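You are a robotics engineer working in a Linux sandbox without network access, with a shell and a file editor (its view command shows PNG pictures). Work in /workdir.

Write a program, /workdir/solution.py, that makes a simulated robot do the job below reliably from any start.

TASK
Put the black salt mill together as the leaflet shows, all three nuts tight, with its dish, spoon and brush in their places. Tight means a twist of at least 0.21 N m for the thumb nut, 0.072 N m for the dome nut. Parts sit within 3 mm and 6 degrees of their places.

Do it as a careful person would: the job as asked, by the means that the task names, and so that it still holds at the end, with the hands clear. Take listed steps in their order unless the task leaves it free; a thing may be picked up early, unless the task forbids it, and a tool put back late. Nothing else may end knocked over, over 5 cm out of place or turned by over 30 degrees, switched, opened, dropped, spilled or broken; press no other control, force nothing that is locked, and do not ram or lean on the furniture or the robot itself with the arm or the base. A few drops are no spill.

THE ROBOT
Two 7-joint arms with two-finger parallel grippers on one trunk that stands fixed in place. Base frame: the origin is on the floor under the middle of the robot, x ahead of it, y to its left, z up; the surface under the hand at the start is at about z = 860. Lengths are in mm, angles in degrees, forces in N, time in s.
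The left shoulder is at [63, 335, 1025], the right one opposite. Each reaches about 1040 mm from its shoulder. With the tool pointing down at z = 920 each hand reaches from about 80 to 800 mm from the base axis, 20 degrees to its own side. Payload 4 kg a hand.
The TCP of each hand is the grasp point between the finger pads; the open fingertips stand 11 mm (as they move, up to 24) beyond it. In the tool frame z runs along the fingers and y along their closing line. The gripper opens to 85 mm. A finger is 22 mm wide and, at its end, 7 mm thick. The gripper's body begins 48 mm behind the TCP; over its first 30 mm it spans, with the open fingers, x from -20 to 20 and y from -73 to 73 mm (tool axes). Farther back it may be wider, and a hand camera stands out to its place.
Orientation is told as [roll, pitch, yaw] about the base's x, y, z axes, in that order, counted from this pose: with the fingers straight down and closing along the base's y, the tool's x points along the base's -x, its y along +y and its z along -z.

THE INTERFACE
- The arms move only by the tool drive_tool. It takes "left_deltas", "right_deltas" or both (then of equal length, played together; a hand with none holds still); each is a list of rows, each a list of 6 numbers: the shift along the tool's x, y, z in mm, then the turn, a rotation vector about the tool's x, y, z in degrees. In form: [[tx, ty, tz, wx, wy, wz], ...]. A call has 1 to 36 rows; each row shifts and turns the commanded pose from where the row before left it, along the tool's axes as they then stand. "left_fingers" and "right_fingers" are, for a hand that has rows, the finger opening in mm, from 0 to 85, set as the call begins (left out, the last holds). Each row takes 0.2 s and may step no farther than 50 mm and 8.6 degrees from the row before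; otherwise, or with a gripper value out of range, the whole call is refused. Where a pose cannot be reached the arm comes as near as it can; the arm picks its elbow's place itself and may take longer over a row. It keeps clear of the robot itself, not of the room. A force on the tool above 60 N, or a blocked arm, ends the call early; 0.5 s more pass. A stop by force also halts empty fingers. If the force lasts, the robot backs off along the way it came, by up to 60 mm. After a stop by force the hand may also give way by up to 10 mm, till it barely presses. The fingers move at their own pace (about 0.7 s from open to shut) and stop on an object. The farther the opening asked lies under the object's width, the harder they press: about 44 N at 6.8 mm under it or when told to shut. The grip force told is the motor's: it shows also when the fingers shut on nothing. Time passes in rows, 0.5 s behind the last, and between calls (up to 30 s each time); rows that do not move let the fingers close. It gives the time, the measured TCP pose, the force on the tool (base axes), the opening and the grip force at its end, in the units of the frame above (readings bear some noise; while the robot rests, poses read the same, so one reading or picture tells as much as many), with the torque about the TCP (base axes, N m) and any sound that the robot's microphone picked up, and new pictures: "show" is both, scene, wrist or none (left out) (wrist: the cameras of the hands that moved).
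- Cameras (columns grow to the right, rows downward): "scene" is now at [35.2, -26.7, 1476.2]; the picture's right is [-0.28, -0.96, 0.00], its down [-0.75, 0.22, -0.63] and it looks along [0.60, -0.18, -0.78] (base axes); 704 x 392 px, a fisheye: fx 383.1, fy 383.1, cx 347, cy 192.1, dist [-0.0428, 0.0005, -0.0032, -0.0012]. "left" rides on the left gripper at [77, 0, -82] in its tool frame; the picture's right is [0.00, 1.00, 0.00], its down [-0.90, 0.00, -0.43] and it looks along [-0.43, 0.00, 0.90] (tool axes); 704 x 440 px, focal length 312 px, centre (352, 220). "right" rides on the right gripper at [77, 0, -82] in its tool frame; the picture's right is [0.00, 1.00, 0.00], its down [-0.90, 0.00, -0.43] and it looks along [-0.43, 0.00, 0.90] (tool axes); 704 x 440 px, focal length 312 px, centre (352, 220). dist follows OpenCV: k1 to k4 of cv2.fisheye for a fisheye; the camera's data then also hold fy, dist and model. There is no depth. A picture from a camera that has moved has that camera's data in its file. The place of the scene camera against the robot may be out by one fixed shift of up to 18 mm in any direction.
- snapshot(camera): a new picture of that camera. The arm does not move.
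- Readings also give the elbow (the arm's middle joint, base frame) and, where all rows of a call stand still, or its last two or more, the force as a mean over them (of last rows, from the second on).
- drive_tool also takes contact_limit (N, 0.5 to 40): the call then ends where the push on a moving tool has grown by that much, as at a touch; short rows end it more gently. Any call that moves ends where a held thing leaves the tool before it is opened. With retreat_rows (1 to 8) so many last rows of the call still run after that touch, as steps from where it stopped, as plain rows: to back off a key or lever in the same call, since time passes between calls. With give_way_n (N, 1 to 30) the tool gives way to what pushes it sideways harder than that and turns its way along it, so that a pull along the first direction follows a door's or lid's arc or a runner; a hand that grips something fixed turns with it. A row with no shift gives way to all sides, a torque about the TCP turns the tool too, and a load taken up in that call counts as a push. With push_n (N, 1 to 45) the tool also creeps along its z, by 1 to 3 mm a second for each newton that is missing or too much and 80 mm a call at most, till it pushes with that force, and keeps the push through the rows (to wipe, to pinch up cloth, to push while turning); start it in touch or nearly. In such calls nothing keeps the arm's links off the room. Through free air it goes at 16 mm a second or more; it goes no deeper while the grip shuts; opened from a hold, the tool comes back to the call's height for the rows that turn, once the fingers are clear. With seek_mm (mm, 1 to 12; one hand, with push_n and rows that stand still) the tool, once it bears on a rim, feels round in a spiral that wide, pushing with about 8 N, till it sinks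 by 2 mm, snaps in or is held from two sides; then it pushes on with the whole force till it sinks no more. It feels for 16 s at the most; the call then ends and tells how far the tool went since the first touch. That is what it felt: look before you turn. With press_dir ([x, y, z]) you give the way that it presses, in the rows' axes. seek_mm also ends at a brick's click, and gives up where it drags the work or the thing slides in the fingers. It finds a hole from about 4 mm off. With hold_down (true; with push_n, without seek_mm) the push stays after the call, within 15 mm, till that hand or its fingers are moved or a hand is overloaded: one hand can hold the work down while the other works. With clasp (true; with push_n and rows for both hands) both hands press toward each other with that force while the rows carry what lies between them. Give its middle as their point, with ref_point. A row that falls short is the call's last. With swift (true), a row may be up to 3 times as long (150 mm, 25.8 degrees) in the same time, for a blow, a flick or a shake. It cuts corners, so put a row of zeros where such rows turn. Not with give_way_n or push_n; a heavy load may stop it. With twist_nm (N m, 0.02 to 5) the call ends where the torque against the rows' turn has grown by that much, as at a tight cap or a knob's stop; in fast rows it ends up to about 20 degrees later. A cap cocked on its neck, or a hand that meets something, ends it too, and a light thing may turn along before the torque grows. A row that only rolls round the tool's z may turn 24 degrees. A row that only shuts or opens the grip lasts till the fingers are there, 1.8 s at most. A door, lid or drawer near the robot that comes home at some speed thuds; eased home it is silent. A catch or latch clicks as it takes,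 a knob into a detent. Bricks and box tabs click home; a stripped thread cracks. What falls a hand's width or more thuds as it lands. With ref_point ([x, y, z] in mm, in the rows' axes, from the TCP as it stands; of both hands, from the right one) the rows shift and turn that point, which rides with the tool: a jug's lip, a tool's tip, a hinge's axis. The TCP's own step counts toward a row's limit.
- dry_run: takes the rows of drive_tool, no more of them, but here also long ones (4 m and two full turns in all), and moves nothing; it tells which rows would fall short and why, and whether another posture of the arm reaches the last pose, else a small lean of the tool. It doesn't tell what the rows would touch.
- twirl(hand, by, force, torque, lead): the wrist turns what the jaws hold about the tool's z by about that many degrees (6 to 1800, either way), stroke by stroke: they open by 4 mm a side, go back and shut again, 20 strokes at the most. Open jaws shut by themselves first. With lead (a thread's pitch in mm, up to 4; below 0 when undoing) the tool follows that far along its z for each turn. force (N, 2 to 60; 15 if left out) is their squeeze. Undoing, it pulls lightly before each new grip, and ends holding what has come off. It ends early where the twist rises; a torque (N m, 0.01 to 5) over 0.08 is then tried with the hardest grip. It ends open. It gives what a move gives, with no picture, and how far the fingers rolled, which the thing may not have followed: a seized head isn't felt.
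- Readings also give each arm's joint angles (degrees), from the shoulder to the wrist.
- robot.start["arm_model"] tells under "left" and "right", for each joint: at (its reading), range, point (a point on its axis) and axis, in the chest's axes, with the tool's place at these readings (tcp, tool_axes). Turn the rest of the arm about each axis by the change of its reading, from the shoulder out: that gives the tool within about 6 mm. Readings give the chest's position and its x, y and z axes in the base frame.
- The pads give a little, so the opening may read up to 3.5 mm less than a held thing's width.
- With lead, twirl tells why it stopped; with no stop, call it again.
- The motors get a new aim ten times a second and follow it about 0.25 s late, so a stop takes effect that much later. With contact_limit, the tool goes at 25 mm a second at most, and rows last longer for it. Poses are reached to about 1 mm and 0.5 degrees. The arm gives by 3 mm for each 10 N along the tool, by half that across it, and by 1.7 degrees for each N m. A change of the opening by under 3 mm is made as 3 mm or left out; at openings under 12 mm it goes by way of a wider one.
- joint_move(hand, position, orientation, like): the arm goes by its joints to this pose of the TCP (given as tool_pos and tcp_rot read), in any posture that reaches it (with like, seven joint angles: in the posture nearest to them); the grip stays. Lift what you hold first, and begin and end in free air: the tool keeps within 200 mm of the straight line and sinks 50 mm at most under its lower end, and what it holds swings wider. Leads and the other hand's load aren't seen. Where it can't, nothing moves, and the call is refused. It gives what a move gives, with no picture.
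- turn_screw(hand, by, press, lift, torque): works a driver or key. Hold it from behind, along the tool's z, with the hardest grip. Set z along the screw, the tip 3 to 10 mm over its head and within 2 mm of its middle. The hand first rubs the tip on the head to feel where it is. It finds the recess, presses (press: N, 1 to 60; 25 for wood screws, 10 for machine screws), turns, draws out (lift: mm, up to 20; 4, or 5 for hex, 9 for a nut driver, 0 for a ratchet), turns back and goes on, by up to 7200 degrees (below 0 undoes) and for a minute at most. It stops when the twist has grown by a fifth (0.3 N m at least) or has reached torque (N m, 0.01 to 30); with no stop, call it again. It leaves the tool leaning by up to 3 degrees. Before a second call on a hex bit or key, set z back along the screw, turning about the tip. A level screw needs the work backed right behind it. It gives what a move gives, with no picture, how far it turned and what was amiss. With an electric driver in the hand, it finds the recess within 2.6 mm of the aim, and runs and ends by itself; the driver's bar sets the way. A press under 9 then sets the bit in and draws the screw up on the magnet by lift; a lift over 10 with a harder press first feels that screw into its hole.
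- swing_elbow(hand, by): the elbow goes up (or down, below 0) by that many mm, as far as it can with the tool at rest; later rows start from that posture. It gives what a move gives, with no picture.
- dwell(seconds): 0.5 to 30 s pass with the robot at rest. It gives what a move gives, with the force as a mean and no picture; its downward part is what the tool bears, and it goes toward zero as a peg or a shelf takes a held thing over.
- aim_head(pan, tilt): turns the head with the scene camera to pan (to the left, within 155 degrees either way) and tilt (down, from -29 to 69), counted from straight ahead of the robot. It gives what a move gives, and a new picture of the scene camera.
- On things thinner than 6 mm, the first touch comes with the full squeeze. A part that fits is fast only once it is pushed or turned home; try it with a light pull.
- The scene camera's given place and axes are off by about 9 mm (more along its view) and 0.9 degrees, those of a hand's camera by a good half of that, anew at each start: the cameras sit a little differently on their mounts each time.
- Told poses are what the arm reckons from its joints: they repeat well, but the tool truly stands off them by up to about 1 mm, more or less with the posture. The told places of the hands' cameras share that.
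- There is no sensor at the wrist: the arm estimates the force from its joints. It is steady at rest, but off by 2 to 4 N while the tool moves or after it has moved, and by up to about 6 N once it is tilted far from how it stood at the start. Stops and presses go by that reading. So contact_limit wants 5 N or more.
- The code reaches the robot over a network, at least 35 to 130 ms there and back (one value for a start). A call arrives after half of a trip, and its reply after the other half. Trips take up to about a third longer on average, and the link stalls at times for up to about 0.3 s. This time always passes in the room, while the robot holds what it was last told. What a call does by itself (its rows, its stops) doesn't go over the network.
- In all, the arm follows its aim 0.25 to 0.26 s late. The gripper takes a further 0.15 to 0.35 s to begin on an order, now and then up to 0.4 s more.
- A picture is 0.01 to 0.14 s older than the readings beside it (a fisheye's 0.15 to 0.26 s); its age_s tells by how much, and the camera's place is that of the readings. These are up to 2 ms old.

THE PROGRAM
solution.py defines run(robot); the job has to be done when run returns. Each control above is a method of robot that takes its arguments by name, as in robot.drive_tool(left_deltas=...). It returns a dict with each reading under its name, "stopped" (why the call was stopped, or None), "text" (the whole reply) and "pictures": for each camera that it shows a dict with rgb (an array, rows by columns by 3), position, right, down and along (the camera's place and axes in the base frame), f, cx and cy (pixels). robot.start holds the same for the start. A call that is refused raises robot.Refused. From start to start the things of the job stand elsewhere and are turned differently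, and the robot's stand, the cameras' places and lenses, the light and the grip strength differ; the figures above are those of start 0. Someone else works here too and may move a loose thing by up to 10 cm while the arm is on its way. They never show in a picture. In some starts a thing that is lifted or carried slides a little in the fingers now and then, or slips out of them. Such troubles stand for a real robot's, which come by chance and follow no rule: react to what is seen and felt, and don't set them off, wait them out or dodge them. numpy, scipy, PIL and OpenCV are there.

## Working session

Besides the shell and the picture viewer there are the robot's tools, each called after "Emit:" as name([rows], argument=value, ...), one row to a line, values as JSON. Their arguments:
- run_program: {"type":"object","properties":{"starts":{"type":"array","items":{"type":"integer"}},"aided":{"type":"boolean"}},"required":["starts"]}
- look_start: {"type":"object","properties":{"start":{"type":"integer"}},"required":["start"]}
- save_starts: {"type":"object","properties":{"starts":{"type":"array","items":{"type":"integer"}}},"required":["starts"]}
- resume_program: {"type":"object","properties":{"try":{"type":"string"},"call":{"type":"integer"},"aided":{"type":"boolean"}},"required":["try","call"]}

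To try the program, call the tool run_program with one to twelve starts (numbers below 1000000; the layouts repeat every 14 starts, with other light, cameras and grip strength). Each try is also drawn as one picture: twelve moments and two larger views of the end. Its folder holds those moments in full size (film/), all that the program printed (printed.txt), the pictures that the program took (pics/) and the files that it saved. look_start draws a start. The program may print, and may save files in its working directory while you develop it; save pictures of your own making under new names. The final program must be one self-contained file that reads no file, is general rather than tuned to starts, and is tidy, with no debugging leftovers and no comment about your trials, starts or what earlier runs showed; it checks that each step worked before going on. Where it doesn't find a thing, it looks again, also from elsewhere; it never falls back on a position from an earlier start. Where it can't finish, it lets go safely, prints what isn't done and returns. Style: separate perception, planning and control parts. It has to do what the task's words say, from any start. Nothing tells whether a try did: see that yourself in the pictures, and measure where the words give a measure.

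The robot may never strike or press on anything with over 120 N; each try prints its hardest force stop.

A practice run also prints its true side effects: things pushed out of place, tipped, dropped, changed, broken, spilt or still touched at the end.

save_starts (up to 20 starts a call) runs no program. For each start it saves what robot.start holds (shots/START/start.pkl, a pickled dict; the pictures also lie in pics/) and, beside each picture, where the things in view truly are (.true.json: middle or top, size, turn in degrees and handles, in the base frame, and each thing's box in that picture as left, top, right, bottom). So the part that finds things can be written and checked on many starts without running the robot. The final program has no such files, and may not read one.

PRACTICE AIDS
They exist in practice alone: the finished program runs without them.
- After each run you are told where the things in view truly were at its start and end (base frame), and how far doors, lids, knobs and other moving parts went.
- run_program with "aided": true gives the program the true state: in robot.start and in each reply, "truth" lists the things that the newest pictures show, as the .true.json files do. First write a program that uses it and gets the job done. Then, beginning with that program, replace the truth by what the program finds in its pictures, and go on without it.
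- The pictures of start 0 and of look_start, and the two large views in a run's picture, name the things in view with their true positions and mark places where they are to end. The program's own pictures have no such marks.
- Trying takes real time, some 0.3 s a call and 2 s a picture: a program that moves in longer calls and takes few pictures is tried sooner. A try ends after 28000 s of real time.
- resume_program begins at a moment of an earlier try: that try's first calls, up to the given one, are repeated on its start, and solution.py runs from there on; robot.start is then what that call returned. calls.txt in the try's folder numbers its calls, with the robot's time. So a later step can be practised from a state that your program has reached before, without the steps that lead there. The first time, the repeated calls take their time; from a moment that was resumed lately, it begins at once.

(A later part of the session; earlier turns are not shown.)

```bash
cd /workdir; cat src/40_reach.py src/44_grasp.py src/46_nuts.py
```

```text
# =============================================================================
# Planning: reach, room and routes
# =============================================================================

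class Reach:
    """What one arm can reach, reckoned with its elbow up. Its methods take stacks of poses too."""

    def __init__(self, state, hand):
        model = state["arm_model"][hand]
        joints = np.array([*model["point"], model["tcp"]]) + state["chest position"]
        self.hand = hand
        self.shoulder = np.r_[joints[0, :2], joints[1, 2]]
        self.upper, self.fore, self.tool_length = norm(np.diff(joints[1::2], axis=0))

    def span(self, tool):
        return tool.p - self.tool_length * tool.z - self.shoulder

    def slack(self, tool):
        """How much farther the arm could stretch."""
        return self.upper + self.fore - norm(self.span(tool))

    def wrist(self, tool):
        """How far the wrist is bent down and aside, and how far it is twisted."""
        length, along = norm(self.span(tool))[..., None], unit(self.span(tool))
        up = unit(Z - along * along[..., 2:])
        ahead = np.clip((self.fore ** 2 + length ** 2 - self.upper ** 2) / (2 * self.fore * length), -1, 1)
        drop = np.sqrt(1 - ahead ** 2)
        forearm, top = ahead * along - drop * up, ahead * up + drop * along
        halfway = unit(forearm + tool.z)
        carried = top - 2 * dot(top, halfway)[..., None] * halfway
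        return np.degrees([np.arctan2(-dot(tool.z, top), dot(tool.z, forearm)),
                           np.arcsin(np.clip(dot(tool.z, np.cross(top, forearm)), -1, 1)),
                           np.arctan2(dot(carried, tool.y), dot(carried, tool.x))])

    def twist(self, tool):
        return self.wrist(tool)[2]

    def allows(self, tool, twist_limit=180):
        bend, _, twist = self.wrist(tool)
        span = self.span(tool)
        return ((self.slack(tool) > 7) & (norm(span[..., :2]) > 240) & (span[..., 0] > 130)
                & (bend < 113) & (np.abs(twist) <= twist_limit))

    def strain(self, tool):
        """How awkward a pose is; infinite if it is out of reach."""
        bend, aside, twist = self.wrist(tool)
        excess = np.maximum([(np.abs(twist) - 70) / 30, (50 - self.slack(tool)) / 10, (25 - bend) / 8,
                             (np.abs(aside) - 25) / 15, angle_between(tool.z, -Z) / 15], 0)
        return np.where(self.allows(tool, 150), excess.sum(0), np.inf)

    def yaw_for(self, point, twist):
        return heading(point - self.shoulder) + 180 + twist

    def eased(self, tool, about):
        """The pose, with the fingers leaning outward about a point as far as the reach asks."""
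        axis = level(heading(tool.p - self.shoulder) - 90)
        leaned = [tool.turned(turn(lean * axis), about) for lean in range(0, 64, 3)]
        return next((pose for pose in leaned if self.slack(pose) > 20), leaned[-1])

    def sweep(self, start, goal, via=None, twist=None):
        """Closely spaced poses from start to goal, turning the way that the wrist can go."""
        leans = [swing(-Z, pose.z) for pose in (start, goal)]
        first, last = (heading(-lean.T @ pose.x) for lean, pose in zip(leans, (start, goal)))
        expected = self.twist(goal) - (self.twist(start) if twist is None else twist)
        spin = expected + wrap(last - first - expected)
        leans = turn_vector(leans)
        via = (start.p + goal.p) / 2 if via is None else via
        length = 2 * max(norm(via - start.p), norm(goal.p - via))
        t = np.linspace(0, 1, int(max(length / 12, abs(spin) / 3.5, norm(leans[1] - leans[0]) / 3)) + 2)[:, None]
        turns = (Rotation.from_rotvec(leans[0] + t * (leans[1] - leans[0]), degrees=True)
                 * Rotation.from_rotvec((first + t * spin) * Z, degrees=True))
        return Pose((1 - t) ** 2 * start.p + 2 * t * (1 - t) * via + t ** 2 * goal.p, turns.as_matrix() @ FINGERS_DOWN)


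def way_out(tool):
    """The most upward way along which the open fingers leave what is between them."""
    return unit(Z - tool.y * tool.y[2])


class Room:
    """What the hands have to keep clear of: everything on the bench but the bodies left out."""

    HEADROOM = 16.0

    def __init__(self, bench, *left_out):
        self.bench, self.ground = bench, bench.ground
        bodies = [body for body in bench.beside(*left_out) if body not in bench.boards]
        rims = [board.pose(board.shape.edges[:, :3]) for board in bench.boards]
        self.points = np.vstack([bench.walls, clouds(bodies), *rims])

    @cached_property
    def relief(self):
        heights = self.ground.height.copy()
        np.maximum.at(heights, Chart.cells(self.points), self.points[:, 2])
        return heights

    @cached_property
    def skyline(self):
        """The height to travel over. It allows for a part that stands where none is known."""
        stray = max(SHAPES[kind].high[2] - SHAPES[kind].sunk for kind in ["pillar", *self.bench.missing])
        floor = self.ground.table + SHAPES["board"].high[2] + stray
        return np.maximum(ndimage.maximum_filter(self.relief, 9), floor) + self.HEADROOM

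    def near(self, point, reach=400):
        return self.points[norm(self.points - point) < reach]

    def seems_free(self, tools, opening):
        """A quick test whether the hand stays above everything, for each pose of a stack."""
        corners = tools(gripper(opening).corners().reshape(-1, 3))
        free = (corners[..., 2] > self.ground.height[Chart.cells(corners)] + 0.9).all(-1)
        points = tools[free](gripper(opening).cloud[::3])
        free[free] = (points[..., 2] > self.relief[Chart.cells(points)]).all(-1)
        return free

    def lift_needed(self, tools, outline):
        """How far each pose has to rise for these points of the tool to pass over everything."""
        points = tools(outline)
        return np.maximum((self.skyline[Chart.cells(points)] - points[..., 2]).max(-1), 0)

    def route(self, reach, start, goal, outline, twist=None, low=False):
        """A stack of poses from above the start to above the goal, or None. A low one avoids passing over things."""
        middle, best, least = (start.p + goal.p) / 2, None, np.inf
        vias = [np.r_[(end.p + 200 * level(angle))[:2], middle[2]] for end in (goal, start) for angle in range(0, 360, 45)]
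        for via in [middle, *vias]:
            path = reach.sweep(start, goal, via, twist)
            cost = norm(np.diff(path.p, axis=0)).sum() + 500 * low * (~self.bench.top[Chart.cells(path.p)]).any()
            path.p[:, 2] = arched(path.p[:, 2] + self.lift_needed(path, outline))
            cost += 3 * path.p[:, 2].max()
            if cost < least and reach.allows(path)[1:].all():
                best, least = path, cost
            if best and not low:
                break
        return best

    def viewpoint(self, reach, target, twist):
        """A pose from which the hand's camera looks closely and aslant at the target."""
        axes = facing(reach.yaw_for(target, twist)) @ turn(-12 * Y)
        tool = Pose(target - 60 * axes[:, 2], axes)
        for _ in range(4):
            tool = reach.eased(tool, target)
            tool = tool.shifted(self.lift_needed(tool, gripper(85).cloud) * Z)
        return tool

    def free_spots(self, radius):
        """Level, empty places for a thing of this radius, and the room to spare at each."""
        surface = self.ground.surface
        even = ndimage.maximum_filter(surface, 3) == ndimage.minimum_filter(surface, 3)
        free = even & (surface <= len(self.bench.boards)) & (self.relief < self.ground.height + 2) & self.bench.plain
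        spare = np.minimum(Chart.depth(free), Chart.depth(self.bench.top) - 50)[::8, ::8] - radius
        return Chart.points(self.ground.height)[::8, ::8][spare > 8], spare[spare > 8]


def arched(heights):
    """Heights that rise and fall once, not too steeply, and nowhere lie below the given ones."""
    apart = np.abs(np.subtract.outer(*[np.arange(len(heights))] * 2))
    heights = (heights - 14 * np.maximum(apart - 1, 0)).max(1)
    return np.minimum(np.maximum.accumulate(heights), np.maximum.accumulate(heights[::-1])[::-1])


def survey_poses(side, table, offset):
    """Poses from which one hand's camera sees its half of the table from all sides."""
    rows = ((450, (430, 260, 90), 90, 0), (660, (70, 260, 450), 180, 40),
            (620, (500, 330, 160), 270, 8), (480, (100, 290, 470), 180, 8))
    return [Pose((x - abs(offset), side * (y + offset), table + 225), facing(side * yaw, lean))
            for x, ys, yaw, lean in rows for y in ys]


def parking_pose(side, table):
    return Pose((370, side * 430, table + 270), facing(side * 150))


# =============================================================================
# Planning: grasps and transfers
# =============================================================================

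@dataclass(frozen=True)
class Pinch:
    """Where the jaws can take a part: its width there, the line of contact, and the way they close."""

    width: float
    start: tuple
    end: tuple
    closing: tuple = (1, 0, 0)
    cost: float = 0.0


def waist(width, low, high, turned=0, cost=0.0):
    return Pinch(width, (0, 0, low), (0, 0, high), tuple(level(turned)), cost)


def ends(length, radius):
    return Pinch(length, (0, -radius, length / 2), (0, radius, length / 2), (0, 0, 1), 3)


PINCHES = {
    "dish": [waist(57.4, 20, 34), ends(34.5, 6)],
    "pillar": [waist(22.6, 37, 52), ends(52, 6)],
    "bridge": [Pinch(54, (x, 0, 0), (x, 0, 12), (0, 1, 0), abs(x) / 16) for x in range(-48, 49, 16)],
    "thumb nut": [waist(29.6, 4.3, 14), ends(14, 6)],
    "burr ring": [waist(42, 12, 20), waist(31.4, 0, 12, cost=1), ends(20, 6)],
    "shaft": [waist(9.8, 49, 63)],
    "hopper": [waist(50.4, 32, 46), ends(46, 6)],
    "cover": [waist(53.8, 7.2, 17), waist(42, 0, 7.2, cost=1), ends(17, 6)],
    "spacer": [waist(19.6, 0, 9.8), ends(9.8, 6)],
    "crank": [waist(18, 0, 10, 90), Pinch(72.8, (27.4, -5, 5), (27.4, 5, 5), cost=6),
              Pinch(7.8, (25, 0, 4.9), (35, 0, 4.9), (0, 0, 1), 8)],
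    "grip": [waist(23.4, 21.5, 30), ends(33.2, 5)],
    "dome nut": [waist(21.4, 0, 12), ends(19.3, 4)],
    "spoon": [waist(11.6, 41, 55, turned, abs(turned - 90) / 45) for turned in range(0, 180, 30)],
    "brush": [waist(11.4, 28, 42), waist(17.6, 84, 96, cost=7)],
}

# The tilts at which a part may be laid on its side, where that is not just a right angle.
LYING = {"burr ring": [66, 80, 90], "grip": [80, 90], "shaft": [99], "crank": [90, -90]}
UTENSILS = ("spoon", "brush")
STEEPEST_LEAN = 70


@dataclass(eq=False)
class Grasp:
    """The tool's pose in the frame of the part that it holds."""

    kind: str
    tool: Pose
    width: float
    cost: float = 0.0

    @cached_property
    def part_points(self):
        return self.tool.local(SHAPES[self.kind].cloud)

    @cached_property
    def fits(self):
        return not gripper(self.width).touches(self.part_points, -0.5)

    @cached_property
    def outline(self):
        return np.vstack([gripper(self.width).cloud, self.part_points[::5]])


@lru_cache(maxsize=None)
def grasps(kind):
    """All grasps of a part. Those cost least that have the most of the contact well inside the pads."""
    found = []
    for pinch in PINCHES[kind]:
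        line = np.linspace(pinch.start, pinch.end, 15)
        end_on = pinch.closing[2] and is_round(kind)
        for sign, pitch in itertools.product((1, -1) if SHAPES[kind].period == 360 or end_on else (1,),
                                             (0,) if end_on else range(-180, 180, 5)):
            closing, fingers = sign * np.array(pinch.closing), Y if pinch.closing[2] else -Z
            axes = turn(pitch * closing) @ np.c_[np.cross(closing, fingers), closing, fingers]
            x, _, z = ((line - line.mean(0)) @ axes).T
            for aside, depth in itertools.product((0, -4, 4, -7.5, 7.5), (1, 2.5, 4, 5.5, 7, 9)):
                inset = np.minimum(Gripper.HALF_PAD - np.abs(x + aside), depth - z)
                contact = np.clip(inset / 4, 0, 1).mean() * norm(line[-1] - line[0])
                if contact > 2.4 and not (end_on and depth < 4):
                    tool = Pose(line.mean(0) - axes @ (aside, 0, fingertip(pinch.width) - depth), axes)
                    found.append(Grasp(kind, tool, pinch.width, pinch.cost + 24 / contact + abs(aside) / 3))
    return found


def is_round(kind):
    return SHAPES[kind].period <= 90


@lru_cache(maxsize=None)
def symmetries(kind):
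    """The motions that leave a part as it is, as far as the fingers care."""
    shape = SHAPES[kind]
    spins = [Pose(R=turn(angle * Z)) for angle in range(0, 360, 15 if is_round(kind) else shape.period)]
    flips = [spin.turned(turn(180 * X), shape.middle) for spin in spins if shape.reversible]
    return stack(spins + flips)


def tools_at(poses, grasp):
    """The tool poses that hold a part at any of a stack of poses, with the jaws about level and not from below."""
    tools = poses[:, None] @ (symmetries(grasp.kind) @ grasp.tool)
    usable = (np.abs(tools.y[..., 2]) < 0.55) & (-tools.z[..., 2] > cos(STEEPEST_LEAN + 1))
    return tools[usable], np.nonzero(usable)[0]


def levelled(body):
    """The body's pose; a round one is spun so that its x is level."""
    pose = body.pose
    if not is_round(body.kind) or abs(pose.z[2]) > 0.9999:
        return pose
    x = unit(np.cross(Z, pose.z))
    return Pose(pose.p, np.c_[x, np.cross(pose.z, x), pose.z])


def resting(kind, spot, tilt, yaw):
    """The pose in which a part rests on a spot; if it is tilted, its top points along the yaw."""
    shape = SHAPES[kind]
    pose = Pose(spot, turn((yaw + np.copysign(90, tilt)) * Z) @ turn(tilt * X)) @ Pose(-shape.middle)
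    return pose.shifted((spot[2] - pose(shape.cloud)[:, 2].min()) * Z)


@dataclass
class Stance:
    """A pose of the hand around a part, and how wide the fingers may open there."""

    tool: Pose
    opening: float
    cost: float


@dataclass
class Transfer:
    hand: str
    grasp: Grasp
    pick: Stance
    place: Stance

    @property
    def cost(self):
        return self.grasp.cost + self.pick.cost + self.place.cost

    @property
    def target(self):
        return self.place.tool @ self.grasp.tool.inverse()


class Planner:
    """Finds ways to take one body somewhere. The arm is asked whether it can follow a path."""

    EFFORT = 6000

    def __init__(self, bench, body, reaches, can_follow):
        self.body, self.reaches, self.can_follow = body, reaches, can_follow
        self.room, self.start = Room(bench, body), stack([levelled(body)])
        self.effort = 0

    def stance(self, tool, grasp):
        """The opening with the most room for coming and going at a pose, or None if the hand does not fit."""
        self.effort += 1
        around, way = tool.local(self.room.near(tool.p)), way_out(tool) @ tool.R

        def crampedness(opening, points):
            least, aside = gripper(opening).clearance(points, way)
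            return 8 / min(aside, 4) - 2 if least > 0.8 else np.inf

        shut, best = crampedness(grasp.width, around), Stance(tool, 0, np.inf)
        for opening in np.minimum(grasp.width + np.r_[16, 9, 5], 85):
            if best.cost > shut:
                cost = max(shut, crampedness(opening, np.vstack([around, grasp.part_points])))
                best = Stance(tool, opening, cost) if cost < best.cost else best
        return best if best.opening else None

    def options(self, reach, poses, grasp, costs):
        """The tool poses in reach that hold the part at one of the poses, cheapest first."""
        tools, which = tools_at(poses, grasp)
        costs = costs[which] + reach.strain(tools) + 10 * np.abs(tools.y[:, 2])
        order = np.argsort(costs)[:np.isfinite(costs).sum()]
        return [(costs[k], tools[k]) for k in order[self.room.seems_free(tools[order], grasp.width)][:30]]

    def best_stance(self, options, grasp):
        best = None
        for cost, tool in options:
            if best and best.cost <= cost:
                break
            stance = self.stance(tool, grasp)
            if stance and not (best and best.cost <= stance.cost + cost):
                best = Stance(tool, stance.opening, stance.cost + cost)
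        return best

    def transfer(self, targets, costs=None, steepest=STEEPEST_LEAN):
        """The best way to take the body to one of the poses, which all have the same tilt, or None."""
        targets, costs = stack(targets), np.zeros(len(targets)) if costs is None else np.array(costs) - min(costs)
        queue = []
        for grasp in grasps(self.body.kind):
            leans = angle_between(tools_at(targets[:1], grasp)[0].z, -Z)
            picks = tools_at(self.start, grasp)[0] if (leans < steepest + 1).any() else None
            for reach in self.reaches if picks and len(picks.p) else ():
                queue.append((grasp.cost + leans.min() / 15 + reach.strain(picks).min(), len(queue), reach, grasp))
        found, self.effort = [], 0
        for bound, _, reach, grasp in sorted(queue) + [(np.inf, 0, None, None)]:
            spent = bound == np.inf or self.effort > self.EFFORT
            while found and (spent or found[0].cost <= bound + self.effort / 150):
                if self.is_feasible(found[0]):
                    return found[0]
                found.pop(0)
            if spent:
                return None
            picks = self.options(reach, self.start, grasp, np.zeros(1))
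            places = picks and self.options(reach, targets, grasp, costs)
            pick = places and grasp.fits and self.best_stance(picks, grasp)
            place = pick and self.best_stance(places, grasp)
            if place:
                found = sorted([*found, Transfer(reach.hand, grasp, pick, place)], key=lambda plan: plan.cost)

    def is_feasible(self, plan):
        reach = next(reach for reach in self.reaches if reach.hand == plan.hand)
        path = self.room.route(reach, plan.pick.tool, plan.place.tool, plan.grasp.outline, low=True)
        self.effort += 40
        return bool(path) and self.can_follow(plan.hand, [path[0], plan.pick.tool, *thinned(path, 14), plan.place.tool])

    def to_seat(self, seats):
        """Straight to the mill. A part that can stand has to do so first, to be held truly."""
        if self.body.kind in UTENSILS:
            return self.transfer(seats)
        return self.transfer(seats, steepest=35) if self.body.upright else None

    def tilts_to_try(self):
        kind = self.body.kind
        standing = [] if kind in UTENSILS else [0]
        if self.body.upright and standing or kind == "bridge":
            return standing
        return standing + LYING.get(kind, [90]) + ([180] if self.body.tilt > 110 else [])

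    def resting_places(self, tilt):
        """Poses of the body at a tilt on the handiest free spots, and what each costs."""
        kind, shoulders = self.body.kind, np.array([reach.shoulder for reach in self.reaches])
        spots, spare = self.room.free_spots(min(self.body.shape.radius, 50))
        away = norm((spots[:, None] - shoulders)[..., :2])
        awkward = away.max(1) / 20 if self.body.upright else np.maximum(np.abs(away.min(1) - 560) - 50, 0) / 30
        costs = awkward + 40 / np.minimum(spare, 40) + norm(spots - self.body.middle) / 100
        chosen = []
        for k in np.argsort(costs):
            if len(chosen) < 10 and all(norm(spots[k] - spots[j]) > 45 for j in chosen):
                chosen.append(k)
        yaws = range(-45, 46, 15) if tilt % 180 else range(0, 1 if is_round(kind) else 360, 15)
        return ([resting(kind, spots[k], tilt, heading(shoulders[away[k].argmin()] - spots[k]) + yaw)
                 for k in chosen for yaw in yaws], np.repeat(costs[chosen], len(yaws)))

    def aside(self):
        """To a free spot, and as much nearer to standing upright as one grasp allows."""
        for tilt in self.tilts_to_try():
            targets, costs = self.resting_places(tilt)
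            plan = targets and self.transfer(targets, costs)
            if plan:
                return plan
        return None

    def anywhere(self, grasp):
        """A stance in which the body, held in this grasp, can be put down."""
        for tilt in [0, 90, 180, 70, 50][self.body.kind in UTENSILS:]:
            targets, costs = self.resting_places(tilt)
            stance = targets and self.best_stance(self.options(self.reaches[0], stack(targets), grasp, costs), grasp)
            if stance:
                return stance
        return None


def thinned(path, count):
    """At most so many poses of a stack, with its first and last."""
    return [path[k] for k in np.unique(np.linspace(0, len(path.p) - 1, max(count, 2)).round().astype(int))]


# =============================================================================
# Planning: turning the nuts
# =============================================================================

def over_nut(kind, foot, yaw):
    """The upright pose in which the fingers turn a nut that has its foot at a point."""
    pinch = PINCHES[kind][0]
    return Pose(foot + (max(pinch.start[2], 2.5) + fingertip(pinch.width)) * Z, facing(yaw))


def hand_for_nut(reaches, kind, foot):
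    return max(reaches, key=lambda reach: reach.slack(over_nut(kind, foot, 0)))


def base_shift(bench, reaches):
    """A free, short way to draw the base so that every nut can be turned from above; None if there is no need."""
    nuts = [(step.kind, bench.base.pose(step.seat)) for step in LEAFLET if step.kind == "thumb nut"]
    nuts.append(("dome nut", bench.base.pose((0, 0, 159))))

    def slack(shift):
        return min(max(reach.slack(over_nut(kind, foot + shift, 0)) for reach in reaches) for kind, foot in nuts)

    if slack(0) > 25:
        return None
    plate, half = bench.ground.boxes[-1]
    around = plate.local(Room(bench, *bench.mill).near(plate.p))
    gap_now = box_gap(around, half).min()
    best, least = None, np.inf
    for angle in range(110, 251, 10):
        for length in range(4, 130, 2):
            shift = length * level(angle)
            if box_gap(around - shift @ plate.R, half).min() < min(gap_now - 1, 10):
                break
            cost = max(25 - slack(shift), 0) + 100 * (slack(shift) < 10) + 30 * (length > 46) + 0.1 * (length + shift[0])
            cost += 0.05 * abs(length - 46)
            best, least = (shift, cost) if cost < least else (best, least)
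    return best


def crank_stops(bench, reach, turning):
    """Poses, best first, in which shut fingers stand in the crank's way and clear of the hand that turns the nut."""
    crank, hand = bench.part("crank"), gripper(0)
    swept = np.vstack([(turning @ Pose(R=turn(angle * Z)))(gripper(36).corners().reshape(-1, 3))
                       for angle in range(0, 360, 4)])
    room = Room(bench)
    points, stops = np.vstack([room.near(turning.p, 450), swept]), []
    for azimuth, lean, roll in itertools.product(range(0, 360, 10), (90, 80, 70), (0, -45, 45, -90, 90)):
        axes = turn((azimuth + 180) * Z) @ turn(-lean * Y) @ facing(180 + roll)
        tip = crank.pose((0, 0, 9)) + 42 * level(azimuth)
        tool = Pose(tip - fingertip(0) * axes[:, 2], axes)
        tool = tool.shifted((crank.pose.p[2] - 1 - tool(hand.corners()[[0, 5]])[..., 2].min()) * Z)
        cost = max(reach.strain(tool), reach.strain(tool.shifted(-50 * tool.z + 40 * Z)))
        if np.isfinite(cost):
            gap = hand.clearance(tool.local(points), -Z)[0]
            if gap > 3:
                stops.append((cost + 20 / gap + abs(roll) / 45, tool))
    return [tool for _, tool in sorted(stops, key=lambda stop: stop[0])]
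```

```bash
cd /workdir; cat dev/trace.py; cut -c1-260 runs/013_start4/log.txt | head -90
```

```text
# ---- dev tracing
import sys,pickle,time,os,traceback
NAMES={'mill base':'base','small glass dish':'dish','wooden pillar':'pillar','wooden bridge':'bridge','burr ring':'burr ring','burr shaft':'shaft','glass hopper':'hopper','hopper cover':'cover','spacer ring':'spacer','iron crank':'crank','wooden grip':'grip','salt spoon':'spoon','burr brush':'brush','thumb nut':'thumb nut','dome nut':'dome nut'}
class _T: log=None; job=None; calls=0; pics=0; views=[]; truth=[]; t0=time.time(); states={}
def _f(x):
    if isinstance(x,(float,np.floating)): return f'{x:.2f}'.rstrip('0').rstrip('.') if abs(x)<1 else f'{x:.1f}'
    if isinstance(x,(np.ndarray,list,tuple)): return '['+' '.join(_f(y) for y in x)+']'
    return str(x)
def _body(b):
    s=f'{b.kind}{_f(b.middle)} t{b.tilt:.0f}'+(f' y{heading(b.pose.x):.1f}' if b.shape.period else '')+f' s{b.score:.2f}'
    T=[t for t in _T.truth if NAMES.get(t['name'])==b.kind]
    if T:
        t=min(T,key=lambda t:norm(b.middle-t['centre'])); s+=f" (true d{_f(np.round(np.array(t['centre'])-b.middle))} t{t['tilt']}"+(f" y{t['yaw']})" if b.shape.period else ')')
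    return s
def DEV(job,tag,*a,bodies=(),arm=None,plan=None,load=None,planned=None):
    if not _T.log: return
    job=_T.job; st=job.arms['left'].link.state if job else {'clock':0}
    out=[f"{st['clock']:.0f} c{_T.calls} p{_T.pics}",tag,*map(_f,a),*(['\n      '*(tag=='SURVEY')+_body(b) for b in bodies])]
    if arm: out.append(f"| off{_f(arm.pose.p-arm.aim.p)} F{_f(arm.told('wrist_force'))} w{arm.opening} {(st.get('stopped') or '')[:28]}")
    if plan:
        r=job.arms[plan.hand].reach
        f=lambda s:f"{_f(s.tool.p.round().astype(int))} l{angle_between(s.tool.z,-Z)*np.sign(s.tool.x[2]):.0f} w{_f(r.wrist(s.tool).round().astype(int))} o{s.opening-plan.grasp.width:.0f} c{s.cost:.1f}"
        out.append(f"{plan.hand} w{plan.grasp.width} g{plan.grasp.cost:.1f} | {f(plan.pick)} | {f(plan.place)} ->tilt{angle_between(plan.target.z,Z):.0f}")
    if planned:
        m=SHAPES[load.kind].middle
        out.append(f"hold-plan{_f(load.hold(m)-planned(m))} {_f(turn_vector(swing(planned.z,load.hold.z)))} seen-hold{_f(load.seen(m)-load.hold(m))} {_f(turn_vector(load.seen.R@load.hold.R.T)[1])}")
    if tag=='  load' and not a[0]: return
    print(*out,file=_T.log,flush=True)
    if job and tag[0]!=' ' or tag in('  taken','  hover'):
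        _T.states[_T.calls]=pickle.dumps((job.bench,{h:(x.lens,x.load,x._aim) for h,x in job.arms.items()},job.tight)) if False else None
        os.makedirs('st',exist_ok=True)
        b=job.bench; big=(b.top,b.plain,b.walls)
        if tag=='SURVEY' or not os.path.exists(f'st/big{b.surveys}.pkl'): pickle.dump(big,open(f'st/big{b.surveys}.pkl','wb'))
        b.top=b.plain=b.walls=None
        pickle.dump(dict(bench=b,arms={h:(x.lens,x.load,x._aim) for h,x in job.arms.items()},job={k:v for k,v in vars(job).items() if k not in('arms','reaches','bench')},plan=plan,bodies=bodies),open(f'st/{_T.calls}.pkl','wb'))
        b.top,b.plain,b.walls=big
        pickle.dump(_T.views,open('st/views.pkl','wb'))
_call,_look,_init,_run=Link.call,Arm.look,Job.__init__,run
def _call2(self,name,**kw):
    _T.calls+=1; r=_call(self,name,**kw)
    if name=='snapshot': _T.pics+=1; _T.truth=r.get('truth',[])
    odd=[l for l in r.get('text','').split('\n') if any(w in l for w in('sound','heard','thud','crack','click'))]
    if odd: DEV(None,'  SOUND',odd)
    if name=='dry_run' and 'every row' not in r['text']: DEV(None,'  dry',r['text'].replace('\n',' ')[:200])
    return r
def _look2(self):
    v=_look(self); _T.views.append((_T.pics,_T.calls,self.hand,v.reading,v.opening,v.told,self.told('joint angles'),[t for t in _T.truth if t['name'] in NAMES])); return v
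def _init2(self,robot):
    _init(self,robot); _T.job=self
    if robot.start['clock']>1:
        d,c=open('/workdir/dev/resume.txt').read().split(); s=pickle.load(open(f'/workdir/runs/{d}/st/{c}.pkl','rb'))
        b=self.bench=s['bench']; b.top,b.plain,b.walls=pickle.load(open(f'/workdir/runs/{d}/st/big{b.surveys}.pkl','rb')); vars(self).update(s['job'])
        for h,x in self.arms.items(): x.lens,x.load,x._aim=s['arms'][h]
def run(robot):
    Link.call,Arm.look,Job.__init__=_call2,_look2,_init2
    import types; m=sys.modules['sol']=types.ModuleType('sol'); vars(m).update({k:v for k,v in globals().items() if isinstance(v,type)})
    for v in list(vars(m).values()):
        if isinstance(v,type) and v.__module__==__name__: v.__module__='sol'
    _T.log=open('log.txt','w')
    try: _run(robot)
    except Exception: traceback.print_exc(file=_T.log); _T.log.flush(); raise
    finally: DEV(None,'END real',time.time()-_T.t0,time.process_time())
104 c104 p26 SURVEY 860.3 [] 
      board[625.1 -224.8 869.5] t0 s0.68 
      board[572.1 389.0 869.8] t0 s0.75 
      base[533.0 90.4 909.0] t0 y-92.2 s0.70 (true d[1.0 -0 -1.0] t0 y-92.0) 
      bridge[679.2 402.1 884.4] t0 y97.0 s0.94 (true d[1.0 -0 -0] t0 y-83.0) 
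      cover[560.7 -312.3 886.6] t0 s0.96 (true d[1.0 -1.0 -1.0] t0) 
      dish[542.9 276.7 896.2] t0 s0.84 (true d[1.0 0 -1.0] t0) 
      hopper[676.6 -127.3 900.5] t0 s0.59 (true d[0 0 1.0] t0) 
      pillar[543.7 463.6 904.5] t0 s0.97 (true d[1.0 0 -0] t0) 
      pillar[453.2 331.4 904.4] t0 s0.96 (true d[1.0 -0 -0] t0) 
      grip[489.8 -138.9 895.2] t0 s0.85 (true d[1.0 -0 -1.0] t0) 
      burr ring[756.0 -169.3 887.8] t0 s0.75 (true d[1.0 0 0] t0) 
      crank[457.3 -277.8 884.2] t21 y55.2 s0.79 (true d[1.0 -0 -0] t22 y55.0) 
      spoon[591.7 477.1 918.0] t0 y-82.8 s0.75 (true d[1.0 -0 -1.0] t0 y-83.0) 
      brush[599.5 412.5 914.3] t0 s0.65 (true d[1.0 0 -1.0] t0) 
      shaft[719.2 -295.6 913.6] t0 y177.5 s0.57 
      thumb nut[490.9 450.5 885.6] t0 s0.87 (true d[1.0 -0 -1.0] t0) 
      thumb nut[582.4 364.9 885.6] t0 s0.86 (true d[1.0 0 -1.0] t0) 
      spacer[606.4 -210.0 883.3] t0 s0.85 (true d[2.0 -0 -0] t0) 
      dome nut[518.1 -191.0 888.1] t0 s0.91 (true d[1.0 -0 -0] t0)
152 c115 p28   mill 0.41 base[533.9 90.4 909.0] t0 y-92.3 s0.70 (true d[0 -0 -1.0] t0 y-92.0)
152 c115 p28 SHIFT None
166 c127 p31 LOCATE dish dish[542.9 276.7 896.2] t0 s0.84 (true d[1.0 0 -1.0] t0) dish[543.6 276.6 895.7] t0 s0.77 (true d[0 0 -1.0] t0)
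166 c128 p31 PLAN dish left w57.4 g1.8 | [544 277 916] l0 w[59 0 -66] o16 c0.0 | [525 91 913] l-0 w[63 0 -5] o16 c0.0 ->tilt0
170 c132 p32   pre [-0.26 -0.13 -0] 0.53 0.77
172 c134 p33   pre [-0.39 -0.18 -0] 0.51 0.77
176 c137 p33   gripped 58.0 57.4 | off[-0.38 0.69 -0.62] F[0.7 0.9 -0.1] w58.0 
176 c138 p34   taken hold-plan[0.39 0.21 -0.35] [-0.28 0.02 0] seen-hold[-0.14 0.01 0.14] -0.11
184 c143 p35   slide [0.54 0.54 0.29 0.39 0.54] [0.13 -0.06 -0.17] 0.07 0.13
184 c143 p35   hover 0.62 base[534.4 90.4 909.0] t0 y-92.1 s0.70 (true d[-0 -0 -1.0] t0 y-92.0) | off[-0.56 1.2 -0.13] F[1.0 0.7 -2.4] w58.0 
188 c146 p36   slide [0.54 0.54 0.28 0.32 0.54] [0.31 -0.04 -0.24] 0.26 0.29
188 c146 p36   hover 0.5 base[534.5 90.8 909.0] t0 y-92.1 s0.70 (true d[-0 -1.0 -1.0] t0 y-92.0) | off[-1 1.6 -0.34] F[-0.9 2.0 -0.6] w58.0 
193 c149 p36   down -0.74 [-0.45 0.75 -0.74] | off[-0.45 0.75 0] F[-1.0 0.7 0.6] w58.0 stopped in row 8 (left hand)
207 c160 p38   mill 0.35 base[534.2 90.5 909.0] t0 y-92.6 s0.70 (true d[-0 -1.0 -1.0] t0 y-92.0)
207 c160 p38   seated 0.44 [-0.3 -0.15 -0.89] 0.65
207 c160 p38 CONFIRM dish True dish[525.4 91.4 892.3] t0 s0.33 (true d[-0 1.0 -0] t0)
223 c172 p41 LOCATE pillar pillar[543.7 463.6 904.5] t0 s0.97 (true d[1.0 0 -0] t0) pillar[544.2 463.8 903.7] t0 s0.77 (true d[1.0 0 0] t0)
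223 c173 p41 PLAN pillar left w22.6 g1.7 | [544 464 938] l-0 w[64 0 11] o16 c0.0 | [528 159 935] l-0 w[64 0 -13] o16 c0.0 ->tilt0
229 c177 p42   pre [-0.02 -0.19 0] 0.59 0.77
230 c179 p43   pre [0.18 -0.18 0] 0.6 0.77
235 c182 p43   gripped 22.4 22.6 | off[-0.25 -0.03 0.75] F[1.5 0.5 0.1] w22.4 
235 c183 p44   taken hold-plan[0.36 0.1 0.82] [0.08 -0.24 0] seen-hold[-0.41 -0.02 0.26] -0.81
243 c188 p45   slide [0.52 0.52 0.33 0.32 0.53] [0.34 0 -0.35] 0.14 0.19
243 c188 p45   hover 0.64 base[533.6 90.5 909.0] t0 y-92.2 s0.70 (true d[0 -0 -1.0] t0 y-92.0) | off[-0.9 -0.43 0.67] F[0.4 1.2 -0.4] w22.4 
245 c191 p46   slide [0.55 0.55 0.33 0.32 0.55] [0.26 0.02 -0.27] 0.1 0.16
245 c191 p46   hover 0.64 base[534.0 90.5 909.0] t0 y-92.2 s0.70 (true d[0 -0 -1.0] t0 y-92.0) | off[-0.64 -0.11 0.74] F[0.3 0.3 -0.1] w22.4 
254 c194 p46   down -1.8 [-0.29 -0.95 -1.8] | off[-0.29 -0.95 2.2] F[-0.5 1.6 4.1] w22.4 
268 c205 p48   mill 0.46 base[533.8 90.6 909.0] t0 y-92.3 s0.70 (true d[0 -1.0 -1.0] t0 y-92.0)
268 c205 p48   seated 0.52 [1.2 -0.47 -1.7] 0.34
268 c205 p48 CONFIRM pillar True pillar[527.2 157.6 901.0] t0 s0.47 (true d[-0 0 -1.0] t0)
282 c217 p51 LOCATE pillar pillar[453.2 331.4 904.4] t0 s0.96 (true d[1.0 -0 -0] t0) pillar[453.7 331.0 903.8] t0 s0.75 (true d[0 0 0] t0)
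282 c218 p51 PLAN pillar left w22.6 g1.7 | [454 331 938] l-0 w[56 0 -27] o16 c0.0 | [522 23 935] l-0 w[69 0 1] o16 c0.0 ->tilt0
288 c222 p52   pre [0.07 0.06 0] 0.66 0.75
289 c224 p53   pre [-0.06 -0 0] 0.65 0.75
294 c227 p53   gripped 22.0 22.6 | off[-0.25 -0.08 -0.42] F[1.5 0.8 -0.2] w22.0 
294 c228 p54   taken hold-plan[0.47 0.12 -0.25] [0.2 -0.36 0] seen-hold[-0.18 -0 0.09] -0.61
301 c233 p55   slide [0.52 0.52 0.33 0.32 0.52] [0.39 -0.03 -0.47] -0.09 0.13
301 c233 p55   hover 0.61 base[534.2 89.9 909.0] t0 y-92.1 s0.70 (true d[-0 0 -1.0] t0 y-92.0) | off[0.18 -0.36 -1.3] F[1.3 1.5 0.2] w22.0 
304 c236 p56   slide [0.55 0.56 0.34 0.32 0.56] [0.42 -0.02 -0.54] -0.09 0.12
304 c236 p56   hover 0.62 base[534.2 89.7 909.0] t0 y-92.1 s0.70 (true d[-0 0 -1.0] t0 y-92.0) | off[0.5 -0.05 -0.71] F[0.2 0.6 0.6] w22.0 
307 c239 p56   down 79.1 [0.78 0.04 79.1] | off[0.78 0.04 0] F[1.7 -0.4 0.1] w22.0 stopped in row 4 (left hand)
320 c240 p56   seek -0.71 [0.18 0.14 -0.71] | off[0 0 0] F[0.2 0.2 -0.7] w22.0 
334 c251 p58   mill 0.4 base[534.4 90.5 909.0] t0 y-92.1 s0.70 (true d[-0 -1.0 -1.0] t0 y-92.0)
334 c251 p58   seated 0.59 [0.56 -0.75 -1.8] 0.32
334 c251 p58 CONFIRM pillar True pillar[522.0 22.1 901.0] t0 s0.46 (true d[-0 -0 -1.0] t0)
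350 c263 p61 LOCATE bridge bridge[679.2 402.1 884.4] t0 y97.0 s0.94 (true d[1.0 -0 -0] t0 y-83.0) bridge[679.7 402.4 883.2] t0 y96.8 s0.82 (true d[0 -0 1.0] t0 y-83.0)
350 c264 p61 PLAN bridge left w54 g4.7 | [682 386 901] l-0 w[74 0 -88] o16 c0.6 | [525 75 951] l-0 w[69 0 -63] o16 c0.0 ->tilt180
363 c268 p62   pre [-0.15 0.13 0] 0.63 0.82
366 c270 p63   pre [-0.12 0.08 0] 0.62 0.82
370 c273 p63   gripped 54.0 54 | off[0.53 -0.18 0.72] F[0.3 1.5 -0.1] w54.0 
370 c274 p64   taken hold-plan[-0.48 0.32 0.55] [179.5 -10.0 0] seen-hold[0.02 -0.01 -0.09] -0.04
378 c279 p65   slide [0.63 0.63 0.64 0.65 0.5] [0.02 -0.09 -0.14] 0.01 0.27
378 c279 p65   hover 0.67 base[533.2 89.9 909.0] t0 y-92.1 s0.70 (true d[1.0 0 -1.0] t0 y-92.0) | off[-1.3 -0.26 -1.0] F[1.4 0.5 -1.4] w54.0 
382 c280 p65 MISHAP the bridge slipped out of the fingers
382 c280 p65 NO ROUTE left False [420.0 460.0 1085.3] [-23.7 66.1 -24.4 97.2 -74.6 89.1 157.9] clock: 382.0
left_tool_pos: [526.2, 99.8, 1008.8]
left_tcp_rot: [-174.2, 74.2, -85.6]
left_wrist_force: [1.2, -5.1, -4.6]
left_wrist_torque: [-1.11, -0.49, -0.19]
left_opening: 44.0
left_finger_force: 0.1
left_joint angles: [-23.7, 66.1, -24.4, 97.2, -74.6, 89.1, 157.9]
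left_elbow: [408.9, 490.1, 11
488 c384 p89 SURVEY 859.9 [bridge] 
      board[624.9 -224.7 869.0] t0 s0.63 
      board[575.2 387.0 869.2] t0 s0.81 
      base[532.8 90.2 909.2] t0 y-92.1 s0.70 (true d[1.0 -0 -1.0] t0 y-92.0) 
      dish[524.0 91.1 892.5] t0 s0.33 (true d[1.0 -0 -0] t0) 
      pillar[526.1 157.3 901.2] t0 s0.47 (true d[1.0 1.0 -1.0] t0) 
      pillar[520.5 21.8 901.3] t0 s0.46 (true d[1.0 0 -1.0] t0) 
```

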